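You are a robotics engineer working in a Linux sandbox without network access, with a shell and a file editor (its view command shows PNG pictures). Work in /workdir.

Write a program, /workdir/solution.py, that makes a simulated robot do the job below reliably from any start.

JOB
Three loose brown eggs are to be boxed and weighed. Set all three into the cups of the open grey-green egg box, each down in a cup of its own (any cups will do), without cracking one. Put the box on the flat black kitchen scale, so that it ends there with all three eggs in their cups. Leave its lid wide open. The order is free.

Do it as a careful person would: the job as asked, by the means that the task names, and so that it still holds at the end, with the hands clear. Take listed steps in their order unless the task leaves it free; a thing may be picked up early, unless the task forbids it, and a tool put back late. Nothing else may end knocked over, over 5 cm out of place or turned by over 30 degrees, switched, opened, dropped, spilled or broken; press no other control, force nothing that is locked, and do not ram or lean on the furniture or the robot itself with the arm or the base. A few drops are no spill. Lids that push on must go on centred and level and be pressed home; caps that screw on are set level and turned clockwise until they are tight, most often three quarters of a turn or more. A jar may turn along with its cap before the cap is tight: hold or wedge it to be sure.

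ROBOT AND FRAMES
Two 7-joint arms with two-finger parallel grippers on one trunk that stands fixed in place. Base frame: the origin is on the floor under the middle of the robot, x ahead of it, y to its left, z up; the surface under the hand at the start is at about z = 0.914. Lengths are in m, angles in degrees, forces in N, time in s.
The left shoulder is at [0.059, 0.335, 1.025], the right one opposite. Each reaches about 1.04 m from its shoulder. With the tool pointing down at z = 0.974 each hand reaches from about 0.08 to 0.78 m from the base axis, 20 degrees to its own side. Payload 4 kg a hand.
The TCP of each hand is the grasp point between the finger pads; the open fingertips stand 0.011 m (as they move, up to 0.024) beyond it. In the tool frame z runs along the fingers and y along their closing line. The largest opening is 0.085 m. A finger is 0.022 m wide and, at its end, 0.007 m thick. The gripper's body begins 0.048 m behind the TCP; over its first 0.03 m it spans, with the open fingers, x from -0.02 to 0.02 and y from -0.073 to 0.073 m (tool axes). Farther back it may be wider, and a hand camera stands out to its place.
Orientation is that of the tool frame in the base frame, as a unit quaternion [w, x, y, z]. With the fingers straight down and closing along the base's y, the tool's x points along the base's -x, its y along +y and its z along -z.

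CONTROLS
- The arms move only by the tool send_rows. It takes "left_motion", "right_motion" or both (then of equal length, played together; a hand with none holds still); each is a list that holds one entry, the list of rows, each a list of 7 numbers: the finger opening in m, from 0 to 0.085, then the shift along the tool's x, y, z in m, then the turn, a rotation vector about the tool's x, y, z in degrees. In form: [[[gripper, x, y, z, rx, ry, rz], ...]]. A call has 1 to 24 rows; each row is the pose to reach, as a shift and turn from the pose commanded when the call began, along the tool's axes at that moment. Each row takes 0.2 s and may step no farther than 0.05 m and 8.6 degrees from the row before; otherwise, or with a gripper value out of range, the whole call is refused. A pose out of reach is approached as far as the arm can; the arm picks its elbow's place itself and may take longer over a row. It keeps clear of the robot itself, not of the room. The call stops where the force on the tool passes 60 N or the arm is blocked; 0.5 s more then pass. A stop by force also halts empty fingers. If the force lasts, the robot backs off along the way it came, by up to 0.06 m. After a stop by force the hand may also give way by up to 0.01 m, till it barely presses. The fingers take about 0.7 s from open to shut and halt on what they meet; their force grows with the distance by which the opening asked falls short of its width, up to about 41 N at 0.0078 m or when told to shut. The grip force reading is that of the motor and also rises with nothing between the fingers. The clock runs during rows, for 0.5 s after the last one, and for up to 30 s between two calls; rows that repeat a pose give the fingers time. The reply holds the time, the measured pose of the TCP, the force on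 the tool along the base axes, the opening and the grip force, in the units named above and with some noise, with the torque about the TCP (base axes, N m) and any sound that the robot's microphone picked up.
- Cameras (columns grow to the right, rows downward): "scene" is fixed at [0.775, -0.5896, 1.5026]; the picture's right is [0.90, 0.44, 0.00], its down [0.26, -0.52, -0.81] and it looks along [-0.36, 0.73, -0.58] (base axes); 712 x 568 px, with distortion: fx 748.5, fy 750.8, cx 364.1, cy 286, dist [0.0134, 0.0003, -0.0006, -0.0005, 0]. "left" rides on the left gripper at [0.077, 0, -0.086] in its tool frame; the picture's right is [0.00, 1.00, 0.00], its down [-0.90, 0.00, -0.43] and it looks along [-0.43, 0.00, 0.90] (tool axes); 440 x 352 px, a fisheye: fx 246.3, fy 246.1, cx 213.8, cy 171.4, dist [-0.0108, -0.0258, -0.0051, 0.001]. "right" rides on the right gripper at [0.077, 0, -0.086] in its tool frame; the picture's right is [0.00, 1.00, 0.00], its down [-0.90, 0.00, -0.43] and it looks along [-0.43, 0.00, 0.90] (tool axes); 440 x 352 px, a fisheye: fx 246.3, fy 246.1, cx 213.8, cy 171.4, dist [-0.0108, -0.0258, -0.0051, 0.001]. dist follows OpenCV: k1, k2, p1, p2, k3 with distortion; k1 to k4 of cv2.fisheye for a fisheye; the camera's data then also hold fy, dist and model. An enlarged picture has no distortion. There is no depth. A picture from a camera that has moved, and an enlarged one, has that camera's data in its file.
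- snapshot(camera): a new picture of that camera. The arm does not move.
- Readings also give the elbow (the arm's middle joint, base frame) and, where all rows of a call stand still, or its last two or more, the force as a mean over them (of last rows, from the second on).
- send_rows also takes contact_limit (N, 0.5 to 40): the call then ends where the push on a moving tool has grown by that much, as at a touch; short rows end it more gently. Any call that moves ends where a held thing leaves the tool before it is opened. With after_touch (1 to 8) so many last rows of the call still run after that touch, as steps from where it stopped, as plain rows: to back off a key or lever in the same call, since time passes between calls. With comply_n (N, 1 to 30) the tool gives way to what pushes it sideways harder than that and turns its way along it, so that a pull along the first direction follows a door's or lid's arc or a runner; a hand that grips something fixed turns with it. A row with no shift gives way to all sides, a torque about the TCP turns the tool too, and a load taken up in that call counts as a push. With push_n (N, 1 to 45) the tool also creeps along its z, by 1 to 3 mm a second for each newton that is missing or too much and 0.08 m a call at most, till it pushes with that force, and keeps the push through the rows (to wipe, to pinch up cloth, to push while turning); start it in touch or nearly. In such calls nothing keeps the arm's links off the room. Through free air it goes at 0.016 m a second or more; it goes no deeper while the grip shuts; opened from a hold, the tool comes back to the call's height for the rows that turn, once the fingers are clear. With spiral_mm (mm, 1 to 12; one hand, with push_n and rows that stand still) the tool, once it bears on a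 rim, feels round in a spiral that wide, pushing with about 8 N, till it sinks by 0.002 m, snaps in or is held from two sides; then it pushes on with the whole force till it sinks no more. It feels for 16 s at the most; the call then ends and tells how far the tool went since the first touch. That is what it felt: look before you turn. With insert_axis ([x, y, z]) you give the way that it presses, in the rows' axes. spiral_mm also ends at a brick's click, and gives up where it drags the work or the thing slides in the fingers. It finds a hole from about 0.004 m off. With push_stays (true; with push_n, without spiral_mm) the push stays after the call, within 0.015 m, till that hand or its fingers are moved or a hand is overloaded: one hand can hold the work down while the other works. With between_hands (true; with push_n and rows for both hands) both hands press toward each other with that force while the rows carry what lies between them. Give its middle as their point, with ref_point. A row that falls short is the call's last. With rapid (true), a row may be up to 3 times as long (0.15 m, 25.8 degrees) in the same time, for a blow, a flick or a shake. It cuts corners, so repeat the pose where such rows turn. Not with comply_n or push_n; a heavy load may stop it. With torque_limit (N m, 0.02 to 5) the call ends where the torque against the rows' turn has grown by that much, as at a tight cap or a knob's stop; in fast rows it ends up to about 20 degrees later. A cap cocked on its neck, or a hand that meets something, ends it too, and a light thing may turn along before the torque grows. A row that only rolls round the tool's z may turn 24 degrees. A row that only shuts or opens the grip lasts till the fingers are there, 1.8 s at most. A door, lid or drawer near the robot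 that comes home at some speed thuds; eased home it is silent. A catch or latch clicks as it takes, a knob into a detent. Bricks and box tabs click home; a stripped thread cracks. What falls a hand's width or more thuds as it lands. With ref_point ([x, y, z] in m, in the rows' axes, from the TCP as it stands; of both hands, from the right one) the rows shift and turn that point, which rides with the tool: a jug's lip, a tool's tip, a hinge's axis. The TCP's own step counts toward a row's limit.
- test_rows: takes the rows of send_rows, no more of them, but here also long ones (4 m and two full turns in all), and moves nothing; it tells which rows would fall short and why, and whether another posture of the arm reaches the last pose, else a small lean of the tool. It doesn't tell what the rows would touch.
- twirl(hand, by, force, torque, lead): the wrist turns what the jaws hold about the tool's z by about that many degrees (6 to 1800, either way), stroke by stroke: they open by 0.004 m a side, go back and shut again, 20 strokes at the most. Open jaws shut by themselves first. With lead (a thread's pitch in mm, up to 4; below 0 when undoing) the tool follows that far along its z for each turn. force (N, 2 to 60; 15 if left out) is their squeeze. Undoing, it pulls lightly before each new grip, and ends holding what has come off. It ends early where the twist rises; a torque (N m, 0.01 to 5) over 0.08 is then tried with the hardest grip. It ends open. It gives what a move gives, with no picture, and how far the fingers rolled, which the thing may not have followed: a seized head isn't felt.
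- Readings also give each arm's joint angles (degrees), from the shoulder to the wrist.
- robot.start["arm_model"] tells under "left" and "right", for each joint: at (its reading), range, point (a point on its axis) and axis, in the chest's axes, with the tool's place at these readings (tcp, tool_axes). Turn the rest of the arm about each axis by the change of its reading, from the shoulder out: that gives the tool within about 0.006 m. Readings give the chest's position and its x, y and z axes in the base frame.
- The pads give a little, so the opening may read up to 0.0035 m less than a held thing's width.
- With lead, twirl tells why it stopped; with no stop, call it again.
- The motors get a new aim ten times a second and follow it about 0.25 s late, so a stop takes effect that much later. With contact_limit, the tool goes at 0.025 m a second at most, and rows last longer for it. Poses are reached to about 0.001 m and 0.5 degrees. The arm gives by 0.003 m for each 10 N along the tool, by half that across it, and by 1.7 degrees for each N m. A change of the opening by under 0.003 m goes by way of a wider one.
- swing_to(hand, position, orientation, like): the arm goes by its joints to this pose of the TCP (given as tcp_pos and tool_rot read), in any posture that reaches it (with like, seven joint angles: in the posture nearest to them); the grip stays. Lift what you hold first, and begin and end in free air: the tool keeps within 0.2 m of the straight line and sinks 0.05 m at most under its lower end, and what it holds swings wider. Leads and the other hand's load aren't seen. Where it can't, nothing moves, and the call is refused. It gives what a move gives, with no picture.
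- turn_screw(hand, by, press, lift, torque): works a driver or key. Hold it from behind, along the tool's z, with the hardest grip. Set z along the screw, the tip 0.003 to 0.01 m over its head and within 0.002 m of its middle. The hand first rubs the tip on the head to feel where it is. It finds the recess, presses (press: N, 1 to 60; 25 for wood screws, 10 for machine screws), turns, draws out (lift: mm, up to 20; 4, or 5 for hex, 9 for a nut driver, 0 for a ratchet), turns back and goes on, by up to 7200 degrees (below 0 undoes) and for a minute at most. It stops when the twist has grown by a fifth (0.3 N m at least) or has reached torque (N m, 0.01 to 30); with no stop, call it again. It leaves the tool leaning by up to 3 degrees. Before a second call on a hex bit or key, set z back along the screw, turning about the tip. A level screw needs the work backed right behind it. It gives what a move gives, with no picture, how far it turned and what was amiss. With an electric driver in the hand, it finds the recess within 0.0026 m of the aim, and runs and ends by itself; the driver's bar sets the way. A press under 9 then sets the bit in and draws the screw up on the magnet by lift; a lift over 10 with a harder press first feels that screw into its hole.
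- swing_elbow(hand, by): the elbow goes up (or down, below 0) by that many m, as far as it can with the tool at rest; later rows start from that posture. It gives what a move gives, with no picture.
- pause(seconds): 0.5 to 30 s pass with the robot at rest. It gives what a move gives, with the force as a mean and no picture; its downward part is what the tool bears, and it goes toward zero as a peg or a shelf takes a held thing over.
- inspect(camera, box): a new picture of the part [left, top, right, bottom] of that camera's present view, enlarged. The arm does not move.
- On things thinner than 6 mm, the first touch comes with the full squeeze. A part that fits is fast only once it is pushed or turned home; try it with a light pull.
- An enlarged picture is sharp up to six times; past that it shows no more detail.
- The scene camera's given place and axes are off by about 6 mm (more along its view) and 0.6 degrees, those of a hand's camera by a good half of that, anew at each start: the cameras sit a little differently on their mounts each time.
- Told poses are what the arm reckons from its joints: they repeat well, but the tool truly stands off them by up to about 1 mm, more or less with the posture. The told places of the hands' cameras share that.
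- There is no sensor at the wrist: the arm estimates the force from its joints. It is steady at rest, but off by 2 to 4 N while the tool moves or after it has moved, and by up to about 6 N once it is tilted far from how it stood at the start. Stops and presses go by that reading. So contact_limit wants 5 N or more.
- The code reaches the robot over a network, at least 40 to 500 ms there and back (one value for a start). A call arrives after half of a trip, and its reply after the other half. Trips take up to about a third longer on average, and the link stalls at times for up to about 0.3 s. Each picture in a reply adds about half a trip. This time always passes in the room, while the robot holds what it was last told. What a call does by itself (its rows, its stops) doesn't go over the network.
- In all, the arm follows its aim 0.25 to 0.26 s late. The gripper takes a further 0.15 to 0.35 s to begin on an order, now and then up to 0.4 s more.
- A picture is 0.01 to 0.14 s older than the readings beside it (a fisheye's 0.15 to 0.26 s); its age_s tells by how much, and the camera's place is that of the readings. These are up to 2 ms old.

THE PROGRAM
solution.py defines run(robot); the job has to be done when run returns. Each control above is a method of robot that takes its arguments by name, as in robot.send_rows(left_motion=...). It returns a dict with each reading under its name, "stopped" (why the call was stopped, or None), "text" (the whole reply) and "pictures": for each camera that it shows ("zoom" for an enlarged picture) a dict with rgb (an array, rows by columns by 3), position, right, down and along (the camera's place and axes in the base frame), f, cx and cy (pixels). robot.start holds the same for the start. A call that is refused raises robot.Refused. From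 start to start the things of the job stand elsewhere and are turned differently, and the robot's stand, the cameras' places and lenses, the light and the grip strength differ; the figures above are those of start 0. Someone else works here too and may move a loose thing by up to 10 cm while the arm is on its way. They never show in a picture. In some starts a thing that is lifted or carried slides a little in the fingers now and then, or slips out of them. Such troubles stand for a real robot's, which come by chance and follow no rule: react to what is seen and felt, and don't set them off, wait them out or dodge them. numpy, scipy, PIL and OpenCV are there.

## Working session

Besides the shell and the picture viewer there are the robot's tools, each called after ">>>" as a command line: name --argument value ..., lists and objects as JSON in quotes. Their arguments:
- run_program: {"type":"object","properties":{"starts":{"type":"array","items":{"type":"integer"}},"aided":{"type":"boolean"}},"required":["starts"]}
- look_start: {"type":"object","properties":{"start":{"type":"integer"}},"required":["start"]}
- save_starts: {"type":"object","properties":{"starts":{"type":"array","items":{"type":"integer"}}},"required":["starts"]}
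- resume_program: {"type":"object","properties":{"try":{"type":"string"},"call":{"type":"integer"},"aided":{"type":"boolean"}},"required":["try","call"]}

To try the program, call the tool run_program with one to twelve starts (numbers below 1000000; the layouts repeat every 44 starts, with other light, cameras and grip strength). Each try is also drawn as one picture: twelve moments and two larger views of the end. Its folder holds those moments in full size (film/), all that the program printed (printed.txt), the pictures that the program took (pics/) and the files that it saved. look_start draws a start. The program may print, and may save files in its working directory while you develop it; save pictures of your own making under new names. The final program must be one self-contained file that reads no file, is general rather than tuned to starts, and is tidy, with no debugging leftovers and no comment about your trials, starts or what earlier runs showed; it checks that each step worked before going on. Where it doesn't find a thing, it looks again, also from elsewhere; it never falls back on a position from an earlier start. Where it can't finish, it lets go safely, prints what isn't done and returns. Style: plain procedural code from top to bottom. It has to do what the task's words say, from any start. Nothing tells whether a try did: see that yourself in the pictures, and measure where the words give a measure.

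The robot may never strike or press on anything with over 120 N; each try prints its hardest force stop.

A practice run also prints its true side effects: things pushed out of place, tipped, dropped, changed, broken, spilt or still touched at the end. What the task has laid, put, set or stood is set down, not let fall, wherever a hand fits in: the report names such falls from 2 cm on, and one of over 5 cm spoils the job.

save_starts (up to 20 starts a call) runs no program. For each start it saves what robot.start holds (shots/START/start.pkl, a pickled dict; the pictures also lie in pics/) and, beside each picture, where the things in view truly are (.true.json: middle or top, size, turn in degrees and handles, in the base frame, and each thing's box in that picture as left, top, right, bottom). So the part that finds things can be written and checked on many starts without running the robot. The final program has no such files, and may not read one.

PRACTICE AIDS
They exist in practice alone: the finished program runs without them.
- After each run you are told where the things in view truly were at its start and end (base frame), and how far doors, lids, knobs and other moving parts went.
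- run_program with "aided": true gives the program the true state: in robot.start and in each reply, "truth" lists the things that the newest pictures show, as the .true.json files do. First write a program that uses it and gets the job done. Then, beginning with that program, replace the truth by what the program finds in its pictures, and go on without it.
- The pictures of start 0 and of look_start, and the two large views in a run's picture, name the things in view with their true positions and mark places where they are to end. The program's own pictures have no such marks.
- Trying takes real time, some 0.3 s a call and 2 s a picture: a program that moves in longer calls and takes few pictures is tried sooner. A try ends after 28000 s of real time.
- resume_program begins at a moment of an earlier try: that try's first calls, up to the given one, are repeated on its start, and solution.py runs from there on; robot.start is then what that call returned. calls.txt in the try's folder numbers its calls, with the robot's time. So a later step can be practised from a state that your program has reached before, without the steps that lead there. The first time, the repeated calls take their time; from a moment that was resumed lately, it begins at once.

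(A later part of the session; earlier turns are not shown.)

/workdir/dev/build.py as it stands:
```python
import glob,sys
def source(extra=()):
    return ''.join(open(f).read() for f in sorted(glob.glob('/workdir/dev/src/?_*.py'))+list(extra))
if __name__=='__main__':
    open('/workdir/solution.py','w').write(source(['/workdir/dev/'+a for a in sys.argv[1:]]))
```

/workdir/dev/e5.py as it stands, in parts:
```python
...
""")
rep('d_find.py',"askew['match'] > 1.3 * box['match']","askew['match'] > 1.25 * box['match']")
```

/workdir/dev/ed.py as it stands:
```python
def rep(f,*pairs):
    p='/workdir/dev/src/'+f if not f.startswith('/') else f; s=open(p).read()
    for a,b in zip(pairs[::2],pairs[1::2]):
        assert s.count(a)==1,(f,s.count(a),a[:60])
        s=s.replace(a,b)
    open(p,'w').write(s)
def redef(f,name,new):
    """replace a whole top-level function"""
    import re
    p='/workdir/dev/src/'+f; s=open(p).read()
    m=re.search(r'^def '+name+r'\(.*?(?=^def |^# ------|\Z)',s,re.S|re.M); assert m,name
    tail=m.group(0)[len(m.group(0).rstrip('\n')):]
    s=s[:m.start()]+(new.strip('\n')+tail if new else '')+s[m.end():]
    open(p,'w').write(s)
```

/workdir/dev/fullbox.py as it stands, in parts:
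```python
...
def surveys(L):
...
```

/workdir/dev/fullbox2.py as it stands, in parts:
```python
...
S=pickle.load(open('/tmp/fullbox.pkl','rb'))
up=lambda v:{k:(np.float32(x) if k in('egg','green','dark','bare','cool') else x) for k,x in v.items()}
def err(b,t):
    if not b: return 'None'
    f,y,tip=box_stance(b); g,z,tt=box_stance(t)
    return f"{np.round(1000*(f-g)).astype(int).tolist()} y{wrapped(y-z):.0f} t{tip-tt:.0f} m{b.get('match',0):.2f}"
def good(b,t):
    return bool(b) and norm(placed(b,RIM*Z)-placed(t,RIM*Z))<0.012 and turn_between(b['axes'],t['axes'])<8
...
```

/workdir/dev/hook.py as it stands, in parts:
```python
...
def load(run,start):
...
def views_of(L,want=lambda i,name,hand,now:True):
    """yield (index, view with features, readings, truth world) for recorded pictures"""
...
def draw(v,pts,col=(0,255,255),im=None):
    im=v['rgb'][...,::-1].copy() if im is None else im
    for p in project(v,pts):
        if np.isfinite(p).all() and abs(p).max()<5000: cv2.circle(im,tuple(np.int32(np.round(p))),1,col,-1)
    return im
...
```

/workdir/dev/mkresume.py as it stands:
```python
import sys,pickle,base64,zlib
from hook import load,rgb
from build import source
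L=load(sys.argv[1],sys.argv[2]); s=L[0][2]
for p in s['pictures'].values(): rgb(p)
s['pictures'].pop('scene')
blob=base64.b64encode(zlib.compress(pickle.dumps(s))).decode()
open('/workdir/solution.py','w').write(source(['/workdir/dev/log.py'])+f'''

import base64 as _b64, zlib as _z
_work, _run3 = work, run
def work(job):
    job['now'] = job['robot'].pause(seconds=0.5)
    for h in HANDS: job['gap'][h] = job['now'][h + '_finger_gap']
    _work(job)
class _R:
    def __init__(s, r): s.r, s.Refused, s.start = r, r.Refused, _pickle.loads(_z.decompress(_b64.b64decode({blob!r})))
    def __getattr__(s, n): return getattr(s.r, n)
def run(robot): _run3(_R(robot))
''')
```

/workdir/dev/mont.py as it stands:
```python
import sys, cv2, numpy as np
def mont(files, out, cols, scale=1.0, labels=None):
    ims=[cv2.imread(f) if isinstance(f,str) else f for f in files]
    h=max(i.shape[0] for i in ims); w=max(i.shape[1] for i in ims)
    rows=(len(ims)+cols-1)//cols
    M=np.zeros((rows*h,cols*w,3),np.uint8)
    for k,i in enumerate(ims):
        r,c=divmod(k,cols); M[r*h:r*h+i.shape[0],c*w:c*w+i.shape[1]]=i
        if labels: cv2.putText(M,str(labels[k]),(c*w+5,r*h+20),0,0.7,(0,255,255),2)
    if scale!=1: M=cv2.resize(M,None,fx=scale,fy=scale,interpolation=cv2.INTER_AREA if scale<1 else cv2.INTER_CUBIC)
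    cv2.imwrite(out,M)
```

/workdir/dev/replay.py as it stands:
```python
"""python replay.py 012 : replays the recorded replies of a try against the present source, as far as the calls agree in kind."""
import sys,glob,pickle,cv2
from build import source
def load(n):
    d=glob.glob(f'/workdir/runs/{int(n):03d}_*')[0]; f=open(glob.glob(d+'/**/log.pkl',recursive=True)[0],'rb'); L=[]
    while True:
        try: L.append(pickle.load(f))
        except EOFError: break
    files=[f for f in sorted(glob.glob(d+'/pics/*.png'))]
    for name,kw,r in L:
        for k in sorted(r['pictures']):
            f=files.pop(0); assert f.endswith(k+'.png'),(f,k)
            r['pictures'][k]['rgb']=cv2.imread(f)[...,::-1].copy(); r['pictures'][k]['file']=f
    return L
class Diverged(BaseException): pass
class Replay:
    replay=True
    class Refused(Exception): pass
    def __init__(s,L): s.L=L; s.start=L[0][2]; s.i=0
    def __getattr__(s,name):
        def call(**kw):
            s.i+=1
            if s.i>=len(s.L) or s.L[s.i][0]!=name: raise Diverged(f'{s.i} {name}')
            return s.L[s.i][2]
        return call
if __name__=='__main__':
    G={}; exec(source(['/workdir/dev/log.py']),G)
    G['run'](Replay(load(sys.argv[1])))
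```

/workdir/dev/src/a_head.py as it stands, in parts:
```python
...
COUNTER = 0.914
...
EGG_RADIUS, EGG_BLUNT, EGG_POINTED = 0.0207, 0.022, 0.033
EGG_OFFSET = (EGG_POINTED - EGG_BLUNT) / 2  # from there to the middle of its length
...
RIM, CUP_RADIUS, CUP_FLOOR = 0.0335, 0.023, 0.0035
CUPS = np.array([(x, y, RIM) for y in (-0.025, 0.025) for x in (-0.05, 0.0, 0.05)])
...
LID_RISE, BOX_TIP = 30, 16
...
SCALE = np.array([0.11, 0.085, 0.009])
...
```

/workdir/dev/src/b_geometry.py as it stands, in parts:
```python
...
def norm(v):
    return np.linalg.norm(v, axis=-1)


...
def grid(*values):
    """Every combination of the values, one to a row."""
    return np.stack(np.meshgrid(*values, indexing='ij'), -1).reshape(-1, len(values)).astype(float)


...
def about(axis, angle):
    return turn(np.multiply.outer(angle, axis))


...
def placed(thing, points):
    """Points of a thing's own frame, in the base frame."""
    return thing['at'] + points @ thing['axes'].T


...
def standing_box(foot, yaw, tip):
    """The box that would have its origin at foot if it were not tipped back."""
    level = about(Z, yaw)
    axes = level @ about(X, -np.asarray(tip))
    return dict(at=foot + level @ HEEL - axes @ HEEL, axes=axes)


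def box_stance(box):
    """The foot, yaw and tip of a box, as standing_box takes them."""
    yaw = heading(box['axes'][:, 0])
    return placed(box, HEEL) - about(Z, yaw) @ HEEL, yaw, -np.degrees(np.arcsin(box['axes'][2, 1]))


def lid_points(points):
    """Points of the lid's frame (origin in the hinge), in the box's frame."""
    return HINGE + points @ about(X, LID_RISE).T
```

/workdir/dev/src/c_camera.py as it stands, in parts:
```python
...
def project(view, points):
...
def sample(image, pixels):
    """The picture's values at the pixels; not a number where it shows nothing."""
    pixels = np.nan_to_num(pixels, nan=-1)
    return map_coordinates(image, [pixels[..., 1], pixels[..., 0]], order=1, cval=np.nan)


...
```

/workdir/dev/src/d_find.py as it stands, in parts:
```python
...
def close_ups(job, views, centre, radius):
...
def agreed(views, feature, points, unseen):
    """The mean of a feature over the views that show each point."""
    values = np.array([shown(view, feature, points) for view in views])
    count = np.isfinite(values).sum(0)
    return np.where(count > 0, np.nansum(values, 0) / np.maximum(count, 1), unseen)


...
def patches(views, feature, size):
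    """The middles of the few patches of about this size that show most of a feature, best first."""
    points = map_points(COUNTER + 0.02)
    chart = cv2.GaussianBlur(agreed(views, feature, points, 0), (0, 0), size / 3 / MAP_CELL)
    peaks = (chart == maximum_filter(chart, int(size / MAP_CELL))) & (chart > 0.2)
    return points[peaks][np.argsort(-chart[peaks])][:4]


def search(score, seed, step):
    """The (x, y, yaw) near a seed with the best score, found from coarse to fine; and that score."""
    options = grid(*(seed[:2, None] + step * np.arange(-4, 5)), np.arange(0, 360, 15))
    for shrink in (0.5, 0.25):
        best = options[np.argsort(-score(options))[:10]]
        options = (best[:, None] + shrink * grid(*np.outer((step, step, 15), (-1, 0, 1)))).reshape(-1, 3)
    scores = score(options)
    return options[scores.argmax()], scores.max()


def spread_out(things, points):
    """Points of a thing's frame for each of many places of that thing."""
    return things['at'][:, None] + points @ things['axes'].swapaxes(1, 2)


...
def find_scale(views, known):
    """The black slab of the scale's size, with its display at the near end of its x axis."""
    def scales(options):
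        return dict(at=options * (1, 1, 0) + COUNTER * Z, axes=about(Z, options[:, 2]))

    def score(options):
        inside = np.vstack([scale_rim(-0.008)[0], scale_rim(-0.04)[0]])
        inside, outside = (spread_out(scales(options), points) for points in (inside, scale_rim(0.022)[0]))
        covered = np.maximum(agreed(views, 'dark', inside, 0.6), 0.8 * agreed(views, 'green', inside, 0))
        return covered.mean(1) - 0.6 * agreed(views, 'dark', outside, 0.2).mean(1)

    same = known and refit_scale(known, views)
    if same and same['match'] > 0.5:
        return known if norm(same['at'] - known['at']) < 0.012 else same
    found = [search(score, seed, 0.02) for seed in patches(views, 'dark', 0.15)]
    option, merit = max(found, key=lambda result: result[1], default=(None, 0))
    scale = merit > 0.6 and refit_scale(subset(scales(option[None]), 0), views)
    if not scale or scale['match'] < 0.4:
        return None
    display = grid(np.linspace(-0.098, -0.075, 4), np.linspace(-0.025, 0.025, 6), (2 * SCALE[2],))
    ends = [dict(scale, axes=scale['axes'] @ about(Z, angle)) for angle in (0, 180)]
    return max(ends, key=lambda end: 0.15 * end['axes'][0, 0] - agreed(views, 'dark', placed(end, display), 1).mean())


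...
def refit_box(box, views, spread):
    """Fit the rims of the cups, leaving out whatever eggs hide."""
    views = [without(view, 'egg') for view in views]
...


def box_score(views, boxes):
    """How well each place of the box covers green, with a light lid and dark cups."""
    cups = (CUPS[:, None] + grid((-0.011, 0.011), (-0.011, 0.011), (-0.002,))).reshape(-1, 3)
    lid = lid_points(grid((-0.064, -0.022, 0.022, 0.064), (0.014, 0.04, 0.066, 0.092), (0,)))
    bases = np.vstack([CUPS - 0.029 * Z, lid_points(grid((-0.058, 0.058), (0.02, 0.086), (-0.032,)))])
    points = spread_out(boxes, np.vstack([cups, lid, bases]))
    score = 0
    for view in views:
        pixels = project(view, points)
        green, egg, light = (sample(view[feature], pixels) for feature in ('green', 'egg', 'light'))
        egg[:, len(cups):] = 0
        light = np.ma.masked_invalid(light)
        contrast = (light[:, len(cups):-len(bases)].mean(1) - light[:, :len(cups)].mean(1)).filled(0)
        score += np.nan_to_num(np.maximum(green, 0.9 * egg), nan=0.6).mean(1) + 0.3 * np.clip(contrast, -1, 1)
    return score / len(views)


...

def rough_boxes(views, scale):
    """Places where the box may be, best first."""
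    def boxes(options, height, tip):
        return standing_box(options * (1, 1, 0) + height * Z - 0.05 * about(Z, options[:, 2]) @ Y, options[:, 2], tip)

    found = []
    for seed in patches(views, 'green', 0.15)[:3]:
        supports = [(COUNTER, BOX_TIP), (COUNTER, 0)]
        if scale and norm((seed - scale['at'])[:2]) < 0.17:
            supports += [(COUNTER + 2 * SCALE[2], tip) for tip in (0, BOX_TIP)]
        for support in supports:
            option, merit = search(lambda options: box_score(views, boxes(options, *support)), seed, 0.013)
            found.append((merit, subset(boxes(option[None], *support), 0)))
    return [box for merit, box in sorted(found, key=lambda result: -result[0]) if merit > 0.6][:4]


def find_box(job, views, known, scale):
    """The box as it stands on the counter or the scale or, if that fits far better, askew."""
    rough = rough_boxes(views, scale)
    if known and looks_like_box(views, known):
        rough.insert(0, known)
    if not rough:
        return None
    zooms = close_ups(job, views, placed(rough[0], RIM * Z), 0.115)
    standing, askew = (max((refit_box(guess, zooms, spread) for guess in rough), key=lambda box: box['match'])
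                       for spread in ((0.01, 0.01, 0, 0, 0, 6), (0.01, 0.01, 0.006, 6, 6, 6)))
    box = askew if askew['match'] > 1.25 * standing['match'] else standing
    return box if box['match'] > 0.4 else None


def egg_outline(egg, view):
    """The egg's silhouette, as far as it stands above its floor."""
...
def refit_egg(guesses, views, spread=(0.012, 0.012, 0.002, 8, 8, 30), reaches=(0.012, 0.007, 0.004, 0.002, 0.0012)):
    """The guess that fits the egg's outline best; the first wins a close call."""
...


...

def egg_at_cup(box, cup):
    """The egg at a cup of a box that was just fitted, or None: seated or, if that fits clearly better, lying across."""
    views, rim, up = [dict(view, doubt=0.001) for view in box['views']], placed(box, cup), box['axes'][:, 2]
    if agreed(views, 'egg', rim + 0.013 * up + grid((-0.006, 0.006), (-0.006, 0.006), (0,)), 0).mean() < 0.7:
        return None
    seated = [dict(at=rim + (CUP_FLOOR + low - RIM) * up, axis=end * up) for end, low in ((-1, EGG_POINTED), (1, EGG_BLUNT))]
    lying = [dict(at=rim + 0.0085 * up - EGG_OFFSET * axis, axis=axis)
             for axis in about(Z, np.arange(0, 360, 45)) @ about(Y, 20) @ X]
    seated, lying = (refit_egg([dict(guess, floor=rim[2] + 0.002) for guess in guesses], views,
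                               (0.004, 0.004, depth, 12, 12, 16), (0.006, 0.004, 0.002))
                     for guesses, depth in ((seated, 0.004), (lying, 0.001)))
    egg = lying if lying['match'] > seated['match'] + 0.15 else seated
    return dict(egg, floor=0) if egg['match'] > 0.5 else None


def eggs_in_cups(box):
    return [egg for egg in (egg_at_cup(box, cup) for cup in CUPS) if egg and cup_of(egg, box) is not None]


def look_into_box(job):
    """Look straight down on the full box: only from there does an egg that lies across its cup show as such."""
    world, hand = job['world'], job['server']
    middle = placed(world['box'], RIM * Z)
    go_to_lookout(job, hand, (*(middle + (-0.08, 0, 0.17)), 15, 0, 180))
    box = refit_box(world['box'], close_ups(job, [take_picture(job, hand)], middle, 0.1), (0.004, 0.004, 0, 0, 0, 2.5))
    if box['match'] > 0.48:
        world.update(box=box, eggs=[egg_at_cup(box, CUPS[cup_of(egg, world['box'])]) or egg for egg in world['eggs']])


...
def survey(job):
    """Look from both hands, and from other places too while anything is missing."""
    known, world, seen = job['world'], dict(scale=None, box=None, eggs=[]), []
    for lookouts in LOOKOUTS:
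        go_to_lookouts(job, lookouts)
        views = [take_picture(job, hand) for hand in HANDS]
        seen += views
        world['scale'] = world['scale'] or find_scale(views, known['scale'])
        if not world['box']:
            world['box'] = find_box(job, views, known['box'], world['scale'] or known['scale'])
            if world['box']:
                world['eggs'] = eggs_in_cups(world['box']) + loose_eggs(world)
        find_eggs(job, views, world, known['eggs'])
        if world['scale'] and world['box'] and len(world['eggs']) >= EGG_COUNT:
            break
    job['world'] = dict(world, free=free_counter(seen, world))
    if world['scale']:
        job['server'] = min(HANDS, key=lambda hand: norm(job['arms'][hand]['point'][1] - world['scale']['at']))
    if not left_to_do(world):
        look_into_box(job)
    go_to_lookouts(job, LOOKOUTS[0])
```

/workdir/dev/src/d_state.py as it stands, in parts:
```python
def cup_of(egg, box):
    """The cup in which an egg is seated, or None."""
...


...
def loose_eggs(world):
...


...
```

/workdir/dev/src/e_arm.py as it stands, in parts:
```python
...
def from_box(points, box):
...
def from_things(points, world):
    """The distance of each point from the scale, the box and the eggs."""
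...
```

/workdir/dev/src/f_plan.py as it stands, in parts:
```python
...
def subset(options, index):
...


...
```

View /workdir/dev/a.png

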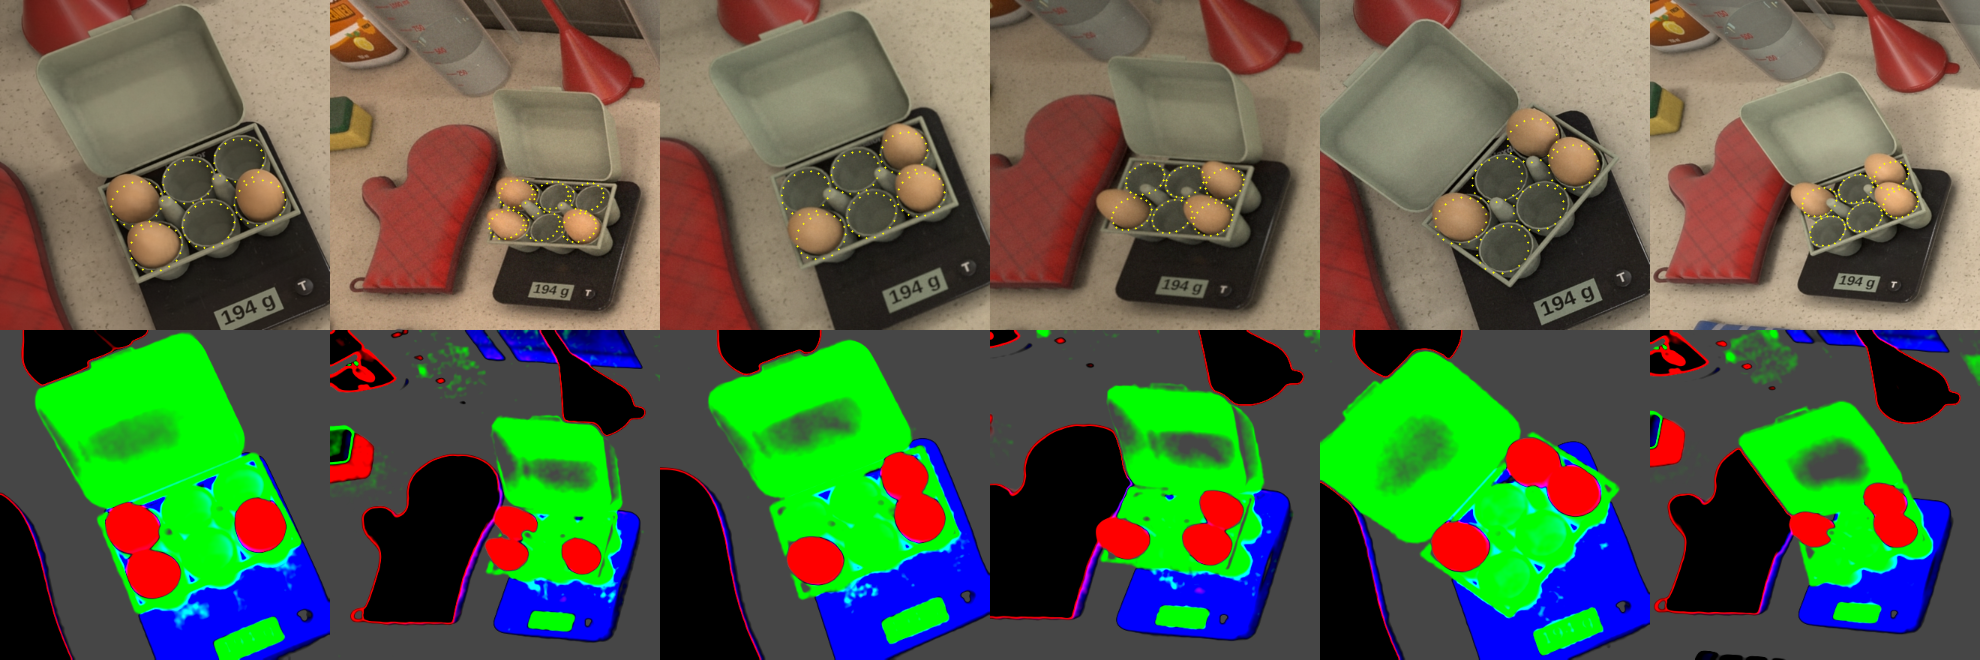

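```bash
cd /workdir/dev; cat > fullbox3.py <<'E'
from fullbox2 import *
import hook,time
def box_score1(views, boxes):
    cups = (CUPS[:, None] + grid((-0.011, 0.011), (-0.011, 0.011), (-0.002,))).reshape(-1, 3)
    lid = lid_points(grid((-0.064, -0.022, 0.022, 0.064), (0.014, 0.04, 0.066, 0.092), (0,)))
    bases = np.vstack([CUPS - 0.029 * Z, lid_points(grid((-0.058, 0.058), (0.02, 0.086), (-0.032,)))])
    points = spread_out(boxes, np.vstack([cups, lid, bases]))
    score = 0
    for view in views:
        pixels = project(view, points)
        green, egg, light = (sample(view[feature], pixels) for feature in ('green', 'egg', 'light'))
        light = np.ma.masked_invalid(np.where(egg > 0.3, np.nan, light))
        contrast = (light[:, len(cups):-len(bases)].mean(1) - light[:, :len(cups)].mean(1)).filled(0)
        egg[:, len(cups):len(cups)+len(lid)] = 0
        score += np.nan_to_num(np.maximum(green, 0.9 * egg), nan=0.6).mean(1) + 0.3 * np.clip(contrast, -1, 1)
    return score / len(views)
def search1(score, seed, step):
    options = grid(*(seed[:2, None] + step * np.arange(-7, 8)), np.arange(0, 360, 15))
    for shrink in (0.5, 0.25):
        best = options[np.argsort(-score(options))[:10]]
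        options = (best[:, None] + shrink * grid(*np.outer((step, step, 15), (-1, 0, 1)))).reshape(-1, 3)
    scores = score(options)
    return options[scores.argmax()], scores.max()
if sys.argv[1]=='1': hook.box_score=box_score1
hook.search=search1
n=0;bad=[];t=time.process_time()
for s in list(S)[int(sys.argv[2])::2]:
    for i,vs,zs,w in S[s]:
        vs=[up(v) for v in vs]; zs=[up(v) for v in zs]
        hook.close_ups=lambda job,views,c,r: zs or views
        b=hook.find_box(None,vs,None,w['scale']); n+=1
        if not good(b,w['box']): bad.append((s,i,err(b,w['box']),[err(r,w['box']) for r in hook.rough_boxes(vs,w['scale'])[:2]]))
print(sys.argv[1],n,len(bad),time.process_time()-t); print(*bad[:6],sep='\n')
E
export OMP_NUM_THREADS=1; python fullbox3.py 0 0 & python fullbox3.py 1 0; wait
```

```text
1 32 3 29.118313190000002
(72, 146, 'None', ['[11, 23, -18] y-8 t0 m0.00', '[3, 4, 0] y-4 t0 m0.00'])
(78, 122, 'None', ['[0, 2, 0] y0 t16 m0.00', '[18, 9, -18] y4 t16 m0.00'])
(80, 122, 'None', ['[27, 11, -18] y4 t0 m0.00', '[6, -14, -18] y8 t16 m0.00'])
0 32 16 37.14255574
(56, 170, 'None', ['[33, -13, -18] y17 t16 m0.00', '[13, -16, 0] y13 t16 m0.00'])
(58, 122, 'None', ['[25, 6, -18] y6 t16 m0.00', '[13, 5, 0] y3 t16 m0.00'])
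(62, 121, 'None', ['[22, -17, 0] y19 t16 m0.00', '[30, 3, -18] y11 t16 m0.00'])
(62, 143, 'None', ['[21, -17, 0] y18 t16 m0.00', '[29, 3, -18] y10 t16 m0.00'])
(64, 79, 'None', ['[22, -13, 0] y14 t16 m0.00', '[31, 6, -18] y10 t16 m0.00'])
(64, 101, 'None', ['[162, 32, 0] y-158 t0 m0.00', '[34, 16, -18] y6 t16 m0.00'])
```

```bash
cd /workdir/dev; cat > fullbox3.py <<'E'
from fullbox2 import *
import hook,time
V=sys.argv[1]
def box_score1(views, boxes):
    cups = (CUPS[:, None] + grid((-0.011, 0.011), (-0.011, 0.011), (-0.002,))).reshape(-1, 3)
    lid = lid_points(grid((-0.064, -0.022, 0.022, 0.064), (0.014, 0.04, 0.066, 0.092), (0,)))
    bases = np.vstack([CUPS - 0.029 * Z, lid_points(grid((-0.058, 0.058), (0.02, 0.086), (-0.032,)))])
    points = spread_out(boxes, np.vstack([cups, lid, bases]))
    score = 0
    for view in views:
        pixels = project(view, points)
        green, egg, light = (sample(view[feature], pixels) for feature in ('green', 'egg', 'light'))
        light = np.ma.masked_invalid(np.where(egg > 0.3, np.nan, light))
        contrast = (light[:, len(cups):-len(bases)].mean(1) - light[:, :len(cups)].mean(1)).filled(0)
        egg[:, len(cups):len(cups)+len(lid)] = 0
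        if 'b' in V: green=np.maximum(green,0.6*sample(view['bare'],pixels)*(np.arange(points.shape[1])>=len(cups))*(np.arange(points.shape[1])<len(cups)+len(lid)))
        score += np.nan_to_num(np.maximum(green, (1 if 'e' in V else 0.9) * egg), nan=0.6).mean(1) + 0.3 * np.clip(contrast, -1, 1)
    if 'o' in V:
        out=lid_points(np.vstack([grid((-0.092,0.092),(0.02,0.055,0.09),(0,)),grid((-0.055,0,0.055),(0.122,),(0,))]))
        score-=len(views)*0.2*(agreed(views,'green',spread_out(boxes,out),0.3).mean(1)-0.3)
    return score / len(views)
def search1(score, seed, step):
    options = grid(*(seed[:2, None] + step * np.arange(-6, 7)), np.arange(0, 360, 15))
    for shrink in (0.5, 0.25):
        best = options[np.argsort(-score(options))[:10]]
        options = (best[:, None] + shrink * grid(*np.outer((step, step, 15), (-1, 0, 1)))).reshape(-1, 3)
    scores = score(options)
    return options[scores.argmax()], scores.max()
def rough1(views, scale):
    def boxes(options, height, tip):
        return standing_box(options * (1, 1, 0) + height * Z - 0.05 * about(Z, options[:, 2]) @ Y, options[:, 2], tip)
    found = []
    for seed in patches([dict(v,green=np.maximum(v['green'],v['egg'])) for v in views] if 's' in V else views, 'green', 0.15)[:3]:
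        supports = [(COUNTER, BOX_TIP), (COUNTER, 0)]
        if scale and norm((seed - scale['at'])[:2]) < 0.2:
            supports += [(COUNTER + 2 * SCALE[2], tip) for tip in (0, BOX_TIP)]
        for support in supports:
            option, merit = search1(lambda options: box_score1(views, boxes(options, *support)), seed, 0.013)
            found.append((merit, subset(boxes(option[None], *support), 0)))
    return [box for merit, box in sorted(found, key=lambda result: -result[0]) if merit > 0.6][:6]
hook.box_score=box_score1; hook.rough_boxes=rough1
n=0;bad=[];t=time.process_time()
for s in list(S):
    for i,vs,zs,w in S[s]:
        vs=[up(v) for v in vs]; zs=[up(v) for v in zs]
        hook.close_ups=lambda job,views,c,r: zs or views
        b=hook.find_box(None,vs,None,w['scale']); n+=1
        if not good(b,w['box']): bad.append((s,i,err(b,w['box']),[err(r,w['box'])[:-6] for r in hook.rough_boxes(vs,w['scale']) if abs(box_stance(r)[2])<1 and r['at'][2]>0.92][:1]))
print(V,n,len(bad),time.process_time()-t); print(*bad[:5],sep='\n')
E
export OMP_NUM_THREADS=1; python fullbox3.py - & python fullbox3.py e; wait;  python fullbox3.py eo & python fullbox3.py eb; wait
```

```text
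e 64 14 56.568556203
(59, 104, 'None', ['[11, 6, 0] y0 t0'])
(59, 128, 'None', ['[8, 4, 0] y-1 t0'])
(65, 100, '[13, 15, -12] y1 t1 m0.41', ['[5, 6, 0] y-1 t0'])
(65, 122, 'None', ['[5, 7, 0] y-1 t0'])
(66, 100, 'None', ['[13, -1, 0] y6 t0'])
- 64 16 58.061101007
(56, 223, 'None', ['[11, 3, 0] y-2 t0'])
(59, 104, 'None', ['[11, 6, 0] y0 t0'])
(59, 128, 'None', ['[8, 4, 0] y-1 t0'])
(64, 101, 'None', ['[7, 10, 0] y-5 t0'])
(65, 100, '[13, 15, -12] y1 t1 m0.41', ['[5, 6, 0] y-1 t0'])
eo 64 13 61.07080635
(64, 79, 'None', ['[14, -1, 0] y3 t0'])
(65, 100, 'None', ['[6, -11, 0] y6 t0'])
(65, 122, 'None', ['[5, 1, 0] y-1 t0'])
(66, 100, 'None', ['[12, -1, 0] y3 t0'])
(68, 123, 'None', ['[2, -14, 0] y3 t0'])
eb 64 15 62.566584407
(56, 170, 'None', ['[11, 3, 0] y-2 t0'])
(56, 223, 'None', ['[11, 3, 0] y-2 t0'])
(59, 104, 'None', ['[11, 6, 0] y0 t0'])
(59, 128, 'None', ['[7, 4, 0] y-1 t0'])
(65, 100, '[13, 15, -12] y1 t1 m0.41', ['[5, 6, 0] y-1 t0'])
```

```bash
cd /workdir/dev; python - <<'E'
s=open('fullbox3.py').read()
s=s.replace("hook.box_score=box_score1;","""def find1(job, views, known, scale):
    rough = hook.rough_boxes(views, scale)
    if not rough: return None
    zooms = hook.close_ups(job, views, placed(rough[0], RIM * Z), 0.115)
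    D=float(sys.argv[2])
    guesses=[dict(g,at=g['at']+d) for g in rough for d in grid((0,-D,D),(0,-D,D),(0,))]
    standing, askew = (max((refit_box(guess, zooms, spread) for guess in gs), key=lambda box: box['match'])
                       for gs,spread in ((guesses,(0.01, 0.01, 0, 0, 0, 6)), (rough,(0.01, 0.01, 0.006, 6, 6, 6))))
    box = askew if askew['match'] > 1.25 * standing['match'] else standing
    return box if box['match'] > 0.4 else None
hook.find_box=find1
hook.box_score=box_score1;""")
open('fullbox3.py','w').write(s)
E
export OMP_NUM_THREADS=1; python fullbox3.py e 0.008 & python fullbox3.py e 0.012; wait
```

```text
e 64 0 123.858996249

e 64 1 124.568621219
(69, 123, 'None', ['[16, -7, 0] y6 t0'])
```

```bash
cd /workdir/dev; cp -r src src_v2; python - <<'E'
from ed import *
rep('d_find.py',"step * np.arange(-4, 5)), np.arange(0, 360, 15))","step * np.arange(-6, 7)), np.arange(0, 360, 15))",
"search(score, seed, 0.02) for seed","search(score, seed, 0.015) for seed",
"""        egg[:, len(cups):] = 0
        light = np.ma.masked_invalid(light)
""","""        light = np.ma.masked_invalid(np.where(egg > 0.3, np.nan, light))
        egg[:, len(cups):-len(bases)] = 0
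""","np.maximum(green, 0.9 * egg)","np.maximum(green, egg)")
redef('d_find.py','rough_boxes','''
def rough_boxes(views, scale):
    """Places where the box may stand, level or tipped back, best first."""
    def boxes(options, tip):
        feet = options * (1, 1, 0) + COUNTER * Z - 0.05 * about(Z, options[:, 2]) @ Y
        feet[from_things(feet + SCALE[2] * Z, dict(scale=scale, box=None, eggs=[])) < 0] += 2 * SCALE[2] * Z
        return standing_box(feet, options[:, 2], tip)

    found = []
    for seed in patches(views, 'green', 0.15)[:3]:
        for tip in (BOX_TIP, 0):
            option, merit = search(lambda options: box_score(views, boxes(options, tip)), seed, 0.013)
            found.append((merit, subset(boxes(option[None], tip), 0)))
    return [box for merit, box in sorted(found, key=lambda result: -result[0]) if merit > 0.6][:4]
''')
rep('d_find.py','''    standing, askew = (max((refit_box(guess, zooms, spread) for guess in rough), key=lambda box: box['match'])
                       for spread in ((0.01, 0.01, 0, 0, 0, 6), (0.01, 0.01, 0.006, 6, 6, 6)))
''','''    guesses = [dict(box, at=box['at'] + shift) for box in rough for shift in grid(*[(0, -0.008, 0.008)] * 2, (0,))]
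    standing, askew = (max((refit_box(guess, zooms, spread) for guess in guesses), key=lambda box: box['match'])
                       for spread in ((0.01, 0.01, 0, 0, 0, 6), (0.01, 0.01, 0.006, 6, 6, 6)))
''')
E
cat > fullbox4.py <<'E'
from fullbox import *
from fullbox2 import err,good
import hook,time
runs=[(r,s) for r,ss in ((15,range(56,68)),(17,range(68,80)),(18,range(80,88))) for s in ss][int(sys.argv[1])::2]
n=0;t=time.process_time();low=[]
for run,s in runs:
    su=surveys(load(run,s)); prev=None
    for i,vs,zs,w in su:
        if not w['box']: continue
        hook.close_ups=lambda job,views,c,r: zs or views
        b=hook.find_box(None,vs,None,w['scale']); n+=1
        if not good(b,w['box']): print(s,i,err(b,w['box']),'tip',round(box_stance(w['box'])[2]),flush=True)
        else: low.append(round(b['match'],2))
print(n,time.process_time()-t,sorted(low)[:8])
E
sed -i 's/^S=pickle.load.*/S=pickle.load(open("\/tmp\/fullbox.pkl","rb")) if "fullbox4" not in sys.argv[0] else None/' fullbox2.py
export OMP_NUM_THREADS=1; python fullbox4.py 0 & python fullbox4.py 1; wait
```

```text
69 123 None tip 0
93 203.432525153 [np.float64(0.45), np.float64(0.53), np.float64(0.58), np.float64(0.61), np.float64(0.64), np.float64(0.66), np.float64(0.66), np.float64(0.67)]
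102 204.37962462299998 [np.float64(0.48), np.float64(0.6), np.float64(0.61), np.float64(0.63), np.float64(0.66), np.float64(0.68), np.float64(0.69), np.float64(0.69)]
```

```bash
cd /workdir/dev; python - <<'E'
from ed import *
rep('d_find.py',"""                world['eggs'] = eggs_in_cups(world['box']) + loose_eggs(world)
""","""                beside = [egg for egg in world['eggs'] if from_box(egg['at'], world['box']) > 0.015]
                world['eggs'] = eggs_in_cups(world['box']) + beside
""")
E
python mkresume.py 18 83
```

```text
(no output)
```

>>> resume_program --try "018_start83" --call 105 --aided true

```text
start 83: the program ran to its end; ended at 247 s after 43 calls; force stops 0; side effects: none; picture: runs/040_start83/film.png
truly, at the start (base frame, m): egg middle [0.644, -0.021, 0.933], turned -13.0 degrees; egg box middle [0.447, 0.004, 0.943], turned -90.0 degrees; egg middle [0.361, -0.184, 0.941], turned -44.0 degrees; egg middle [0.457, -0.306, 0.933], turned 143.0 degrees; kitchen scale pan top [0.723, 0.23, 0.932], turned -90.0 degrees; egg box lid middle [0.561, 0.004, 0.935], turned to 150.0 degrees (shut 0.0, open 150.0); tea towel middle [0.449, 0.31, 0.917], its own corners [[0.354, 0.172, 0.915], [0.36, 0.171, 0.917], [0.36, 0.181, 0.918], [0.357, 0.182, 0.919]], 26% lying open; kitchen scale tare button middle [0.619, 0.175, 0.933], slid to -0.0 (shut 0.0, open 0.002); kitchen scale middle [0.705, 0.23, 0.923], turned -90.0 degrees
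truly, at the end (base frame, m): egg middle [0.727, 0.171, 0.963], turned 26.0 degrees; egg box middle [0.723, 0.226, 0.949], turned -59.0 degrees; egg middle [0.766, 0.194, 0.974], turned -25.0 degrees; egg middle [0.717, 0.282, 0.962], turned -142.0 degrees; kitchen scale pan top [0.723, 0.23, 0.932], turned -90.0 degrees; tea towel middle [0.449, 0.31, 0.917], its own corners [[0.354, 0.172, 0.915], [0.36, 0.171, 0.917], [0.36, 0.181, 0.918], [0.357, 0.182, 0.919]], 26% lying open; kitchen scale tare button middle [0.619, 0.175, 0.933], slid to -0.0 (shut 0.0, open 0.002)
truly, parts that move: egg box lid turns from 0 (shut) to 150 (open) degrees: 150 at the start, 150 to 150 on the way, 150 at the end; kitchen scale tare button slides from 0 (shut) to 2 (open) mm: -0 at the start, -0 to -0 on the way, -0 at the end
The box is on the scale with all three eggs in their cups.
```

```bash
cd /workdir/dev; cat ../runs/040_start83/log.txt | cut -c1-220; ls ../runs/040_start83/pics/*.png | xargs -n1 basename | tr '\n' ' '
```

```text
[43 247s] survey (10s) None 
     scale [0.712, 0.23, 0.914] y-1 m0.90 err[7, -1, 0]
     box [0.723, 0.224, 0.932] y-59 t-0 m0.96 err[0, -2, 0] y-0 t-0
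     egg [0.73, 0.168, 0.958] ax[0.1, 0.0, 1.0] m0.92 err[3, -3, 1] 14d cup 2
     egg [0.719, 0.282, 0.969] ax[-0.0, -0.0, -1.0] m0.99 err[2, 0, 2] 24d cup 3
     egg [0.774, 0.194, 0.96] ax[0.0, 0.0, 1.0] m0.82 err[8, 0, -9] 63d cup 5
132_zoom.png 136_left.png 137_zoom.png 138_right.png 139_zoom.png 140_zoom.png 141_zoom.png 142_zoom.png 144_zoom.png 145_zoom.png 146_zoom.png 147_zoom.png 148_zoom.png 149_zoom.png 150_zoom.png 151_zoom.png 152_zoom.png 153_zoom.png 154_zoom.png 155_zoom.png 156_zoom.png 157_zoom.png 158_zoom.png 159_zoom.png 160_zoom.png 162_zoom.png 163_zoom.png 164_zoom.png 165_zoom.png 166_zoom.png 169_left.png 170_right.png 171_zoom.png 172_zoom.png 175_left.png 176_zoom.png 
```

```bash
cd /workdir/dev; python - <<'E'
import cv2,numpy as np
d='/workdir/runs/040_start83/pics/'
ims=[cv2.resize(cv2.imread(d+f),(560,560)) for f in ('171_zoom.png','172_zoom.png','176_zoom.png')]
cv2.imwrite('a.png',np.hstack(ims))
E
cat seat.py | head -40
```

```text
from hook import *
import sys
def cases(run,st):
    L=load(run,st)
    snaps=[i for i,(n,k,r) in enumerate(L) if n=='snapshot' and k['camera']=='right' and L[i-1][0]=='snapshot']
    last=snaps[-1]; idx=[i for i in (last+1,last+2) if i<len(L) and L[i][0]=='inspect']
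    V=list(views_of(L,lambda i,n,h,now:i in idx))
    if not V: return
    w=V[0][3]
    if not w['box']: return
    box=refit_box(w['box'],[v for _,v,_,_ in V],(0.01,0.01,0,0,0,6))
    views=[dict(v,doubt=0.001) for v in box['views']]
    for cup in CUPS:
        crown=placed(box,cup+grid((-0.006,0.006),(-0.006,0.006),(0.013,)))
        if agreed(views,'egg',crown,0).mean()>0.7:
            t=min(w['eggs'],key=lambda e:norm(e['centre']-placed(box,cup)))
            yield box,views,cup,t
if __name__=='__main__':
  for run,sts in ((18,(83,)),(17,range(68,80)),(15,range(56,68))):
    for st in sts:
      out=[]
      for box,views,cup,t in cases(run,st):
        fl=placed(box,cup)[2]+0.002
        up=refit_egg([dict(at=placed(box,cup+(CUP_FLOOR+low-RIM)*Z),axis=end*box['axes'][:,2],floor=fl) for end,low in ((-1,EGG_POINTED),(1,EGG_BLUNT))],views,(0.004,0.004,0.004,12,12,12),(0.006,0.004,0.002))
        ly=refit_egg([dict(at=placed(box,cup+0.0085*Z)-0.0055*a,axis=a,floor=fl) for a in about(Z,np.arange(0,360,45))@about(Y,20)@X],views,(0.004,0.004,0.002,12,12,20),(0.006,0.004,0.002))
        lz=lambda e:1000*((e['at']+0.0055*e['axis']-box['at'])@box['axes'])[2]
        out.append(f"|T z{1000*(t['centre'][2]-0.932):.0f} t{angle_between(abs(t['axis']),Z):.0f}: up {up['match']:.2f} z{lz(up):.0f} t{angle_between(abs(up['axis']),Z):.0f} ly {ly['match']:.2f} z{lz(ly):.0f} t{angle_between(abs(ly['axis']),Z):.0f}")
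      print(st,*out)
```

View /workdir/dev/a.png

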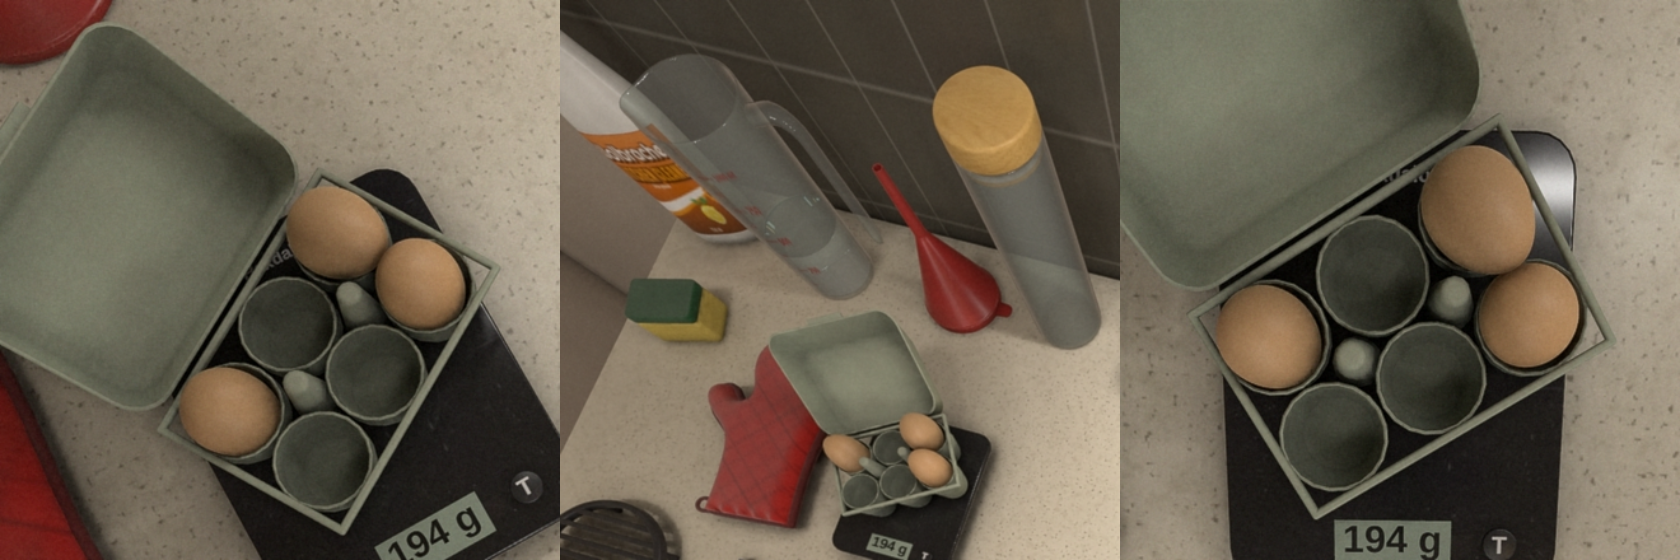

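```bash
cd /workdir/dev; cat > top.py <<'E'
from hook import *
import hook,json
def load2(run,start):
    d=glob.glob(f'/workdir/runs/{int(run):03d}_start{start}')[0]; f=open(d+'/log.pkl','rb'); L=[]
    while True:
        try: L.append(pickle.load(f))
        except EOFError: break
    files=sorted(glob.glob(d+'/pics/*.png'))
    for name,kw,r in L[:0:-1]:
        for k in sorted(r['pictures'])[::-1]:
            f=files.pop(); assert f.endswith(k+'.png'),(f,k); r['pictures'][k]['file']=f
    L[0]=load(18,start)[0]
    return L
L=load2(40,83)
i,v,now,w=list(views_of(L,lambda i,n,h,now:i>len(L)-4))[-1]
box=refit_box(w['box'],[v],(0.004,0.004,0,0,0,2.5)); print(box['match'])
views=[dict(v,doubt=0.001) for v in box['views']]; im=v['rgb'][...,::-1].copy()
for c in (2,3,5):
    cup=CUPS[c]; rim,up=placed(box,cup),box['axes'][:,2]
    seated = [dict(at=rim + (CUP_FLOOR + low - RIM) * up, axis=end * up) for end, low in ((-1, EGG_POINTED), (1, EGG_BLUNT))]
    lying = [dict(at=rim + 0.0085 * up - EGG_OFFSET * axis, axis=axis) for axis in about(Z, np.arange(0, 360, 45)) @ about(Y, 20) @ X]
    for nm,gs,depth,col in (('seated',seated,0.004,(0,255,0)),('lying',lying,0.001,(0,0,255))):
        es=[refit_egg([dict(g,floor=rim[2]+0.002)],views,(0.004,0.004,depth,12,12,16),(0.006,0.004,0.002)) for g in gs]
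        print(c,nm,[(round(e['match'],2),round(e['seen'],2),round(1000*((e['at']+EGG_OFFSET*e['axis']-box['at'])@box['axes'])[2])) for e in es])
        e=max(es,key=lambda e:e['match']); draw(e['views'][0],egg_outline(e,e['views'][0])[0],col,im)
    t=min(w['eggs'],key=lambda e:norm(e['centre']-rim)); print('   true',t['axis'],1000*((t['centre']-box['at'])@box['axes'])-1000*cup*(1,1,0))
cv2.imwrite('a.png',cv2.resize(im,None,fx=1.5,fy=1.5))
E
python top.py | sed 's/np.float64//g'
```

```text
0.9588137045847818
2 seated [((0.84), (0.65), 32), ((0.92), (0.35), 32)]
2 lying [((0.57), (1.0), 42), ((0.45), (0.92), 42), ((0.5), (0.88), 42), ((0.41), (0.82), 42), ((0.39), (0.78), 41), ((0.49), (1.0), 42), ((0.59), (1.0), 42), ((0.6), (1.0), 42)]
   true [ 0.106 -0.217 -0.97 ] [-2.926  1.848 31.   ]
3 seated [((0.99), (0.65), 32), ((0.98), (0.38), 33)]
3 lying [((0.67), (1.0), 42), ((0.71), (1.0), 42), ((0.62), (1.0), 41), ((0.51), (1.0), 41), ((0.38), (0.8), 42), ((0.47), (0.8), 42), ((0.66), (0.9), 42), ((0.58), (1.0), 42)]
   true [-0.25   0.321 -0.914] [-3.527 -0.188 30.   ]
5 seated [((0.71), (0.65), 33), ((0.82), (0.42), 33)]
5 lying [((0.57), (1.0), 42), ((0.86), (1.0), 41), ((0.52), (0.88), 42), ((0.51), (0.8), 42), ((0.58), (0.85), 42), ((0.97), (0.75), 41), ((0.74), (0.95), 41), ((0.54), (1.0), 41)]
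   true [-0.38  -0.815  0.438] [-2.84  -2.875 42.   ]
```

View /workdir/dev/a.png

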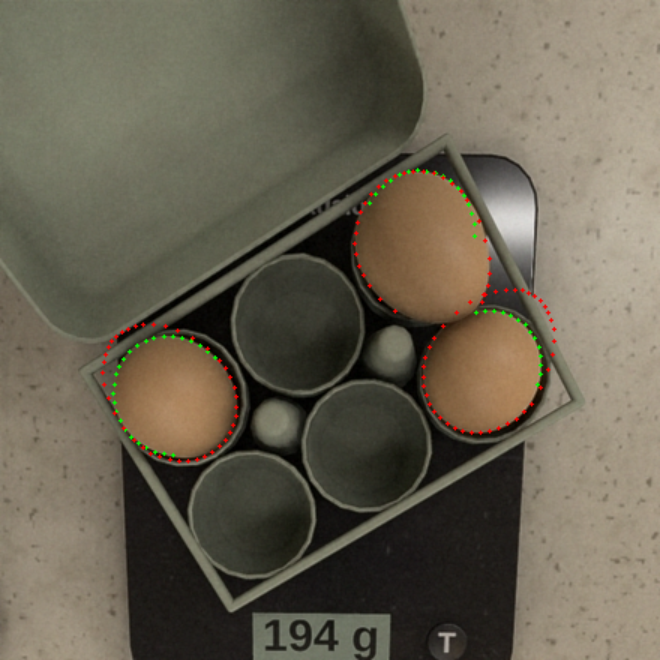

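```bash
cd /workdir/dev; sed -i 's/floor=rim\[2\]+0.002/floor=rim[2]-0.02/' top.py; python top.py | sed 's/np.float64//g'
```

```text
0.9588137045847818
2 seated [((0.89), (1.0), 32), ((0.91), (1.0), 33)]
2 lying [((0.57), (1.0), 42), ((0.46), (1.0), 41), ((0.57), (1.0), 41), ((0.46), (1.0), 42), ((0.45), (1.0), 41), ((0.49), (1.0), 42), ((0.59), (1.0), 42), ((0.6), (1.0), 42)]
   true [ 0.106 -0.217 -0.97 ] [-2.926  1.848 31.   ]
3 seated [((0.99), (1.0), 33), ((0.97), (1.0), 34)]
3 lying [((0.67), (1.0), 42), ((0.71), (1.0), 42), ((0.62), (1.0), 41), ((0.51), (1.0), 41), ((0.49), (1.0), 42), ((0.57), (1.0), 41), ((0.6), (1.0), 42), ((0.58), (1.0), 42)]
   true [-0.25   0.321 -0.914] [-3.527 -0.188 30.   ]
5 seated [((0.67), (1.0), 33), ((0.65), (1.0), 33)]
5 lying [((0.57), (1.0), 42), ((0.86), (1.0), 41), ((0.45), (1.0), 42), ((0.41), (1.0), 42), ((0.42), (1.0), 41), ((0.87), (1.0), 41), ((0.72), (1.0), 41), ((0.54), (1.0), 41)]
   true [-0.38  -0.815  0.438] [-2.84  -2.875 42.   ]
```

```bash
cd /workdir/dev; python - <<'E'
from ed import *
redef('d_find.py','egg_at_cup','''
def egg_at_cup(box, cup, from_above):
    """The egg at a cup of a box that was just fitted, or None: seated or, if that fits clearly better, lying across.

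    From the side the cup hides all below its rim, and the two are harder to tell apart.
    """
    views, rim, up = [dict(view, doubt=0.001) for view in box['views']], placed(box, cup), box['axes'][:, 2]
    if agreed(views, 'egg', rim + 0.013 * up + grid((-0.006, 0.006), (-0.006, 0.006), (0,)), 0).mean() < 0.7:
        return None
    floor, margin = (0, 0.05) if from_above else (rim[2] + 0.002, 0.15)
    seated = [dict(at=rim + (CUP_FLOOR + low - RIM) * up, axis=end * up, floor=floor)
              for end, low in ((-1, EGG_POINTED), (1, EGG_BLUNT))]
    lying = [dict(at=rim + 0.0085 * up - EGG_OFFSET * axis, axis=axis, floor=floor)
             for axis in about(Z, np.arange(0, 360, 45)) @ about(Y, 20) @ X]
    seated, lying = (refit_egg(guesses, views, (0.004, 0.004, depth, 12, 12, 16), (0.006, 0.004, 0.002))
                     for guesses, depth in ((seated, 0.004), (lying, 0.001)))
    egg = lying if lying['match'] > seated['match'] + margin else seated
    return dict(egg, floor=0) if egg['match'] > 0.5 else None
''')
rep('d_find.py',"(egg_at_cup(box, cup) for cup in CUPS)","(egg_at_cup(box, cup, False) for cup in CUPS)",
"""        world.update(box=box, eggs=[egg_at_cup(box, CUPS[cup_of(egg, world['box'])]) or egg for egg in world['eggs']])
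""","""        eggs = [egg_at_cup(box, CUPS[cup_of(egg, world['box'])], True) or egg for egg in world['eggs']]
        world.update(box=box, eggs=eggs)
""")
E
python mkresume.py 18 83
```

```text
(no output)
```

>>> resume_program --try "018_start83" --call 105 --aided true

```text
start 83: the program ran to its end; ended at 332 s after 68 calls; force stops 0; side effects: none; picture: runs/041_start83/film.png
truly, at the start (base frame, m): egg middle [0.644, -0.021, 0.933], turned -13.0 degrees; egg box middle [0.447, 0.004, 0.943], turned -90.0 degrees; egg middle [0.361, -0.184, 0.941], turned -44.0 degrees; egg middle [0.457, -0.306, 0.933], turned 143.0 degrees; kitchen scale pan top [0.723, 0.23, 0.932], turned -90.0 degrees; egg box lid middle [0.561, 0.004, 0.935], turned to 150.0 degrees (shut 0.0, open 150.0); tea towel middle [0.449, 0.31, 0.917], its own corners [[0.354, 0.172, 0.915], [0.36, 0.171, 0.917], [0.36, 0.181, 0.918], [0.357, 0.182, 0.919]], 26% lying open; kitchen scale tare button middle [0.619, 0.175, 0.933], slid to -0.0 (shut 0.0, open 0.002); kitchen scale middle [0.705, 0.23, 0.923], turned -90.0 degrees
truly, at the end (base frame, m): egg middle [0.727, 0.171, 0.963], turned 26.0 degrees; egg box middle [0.723, 0.226, 0.949], turned -59.0 degrees; egg middle [0.675, 0.257, 0.963], turned -131.0 degrees; egg middle [0.717, 0.282, 0.962], turned -142.0 degrees; kitchen scale pan top [0.723, 0.23, 0.932], turned -90.0 degrees; tea towel middle [0.449, 0.31, 0.917], its own corners [[0.354, 0.172, 0.915], [0.36, 0.171, 0.917], [0.36, 0.181, 0.918], [0.357, 0.182, 0.919]], 26% lying open; kitchen scale tare button middle [0.619, 0.175, 0.933], slid to -0.0 (shut 0.0, open 0.002)
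truly, parts that move: egg box lid turns from 0 (shut) to 150 (open) degrees: 150 at the start, 150 to 150 on the way, 150 at the end; kitchen scale tare button slides from 0 (shut) to 2 (open) mm: -0 at the start, -0 to -0 on the way, -0 at the end
The box is on the scale with all three eggs in their cups.
```

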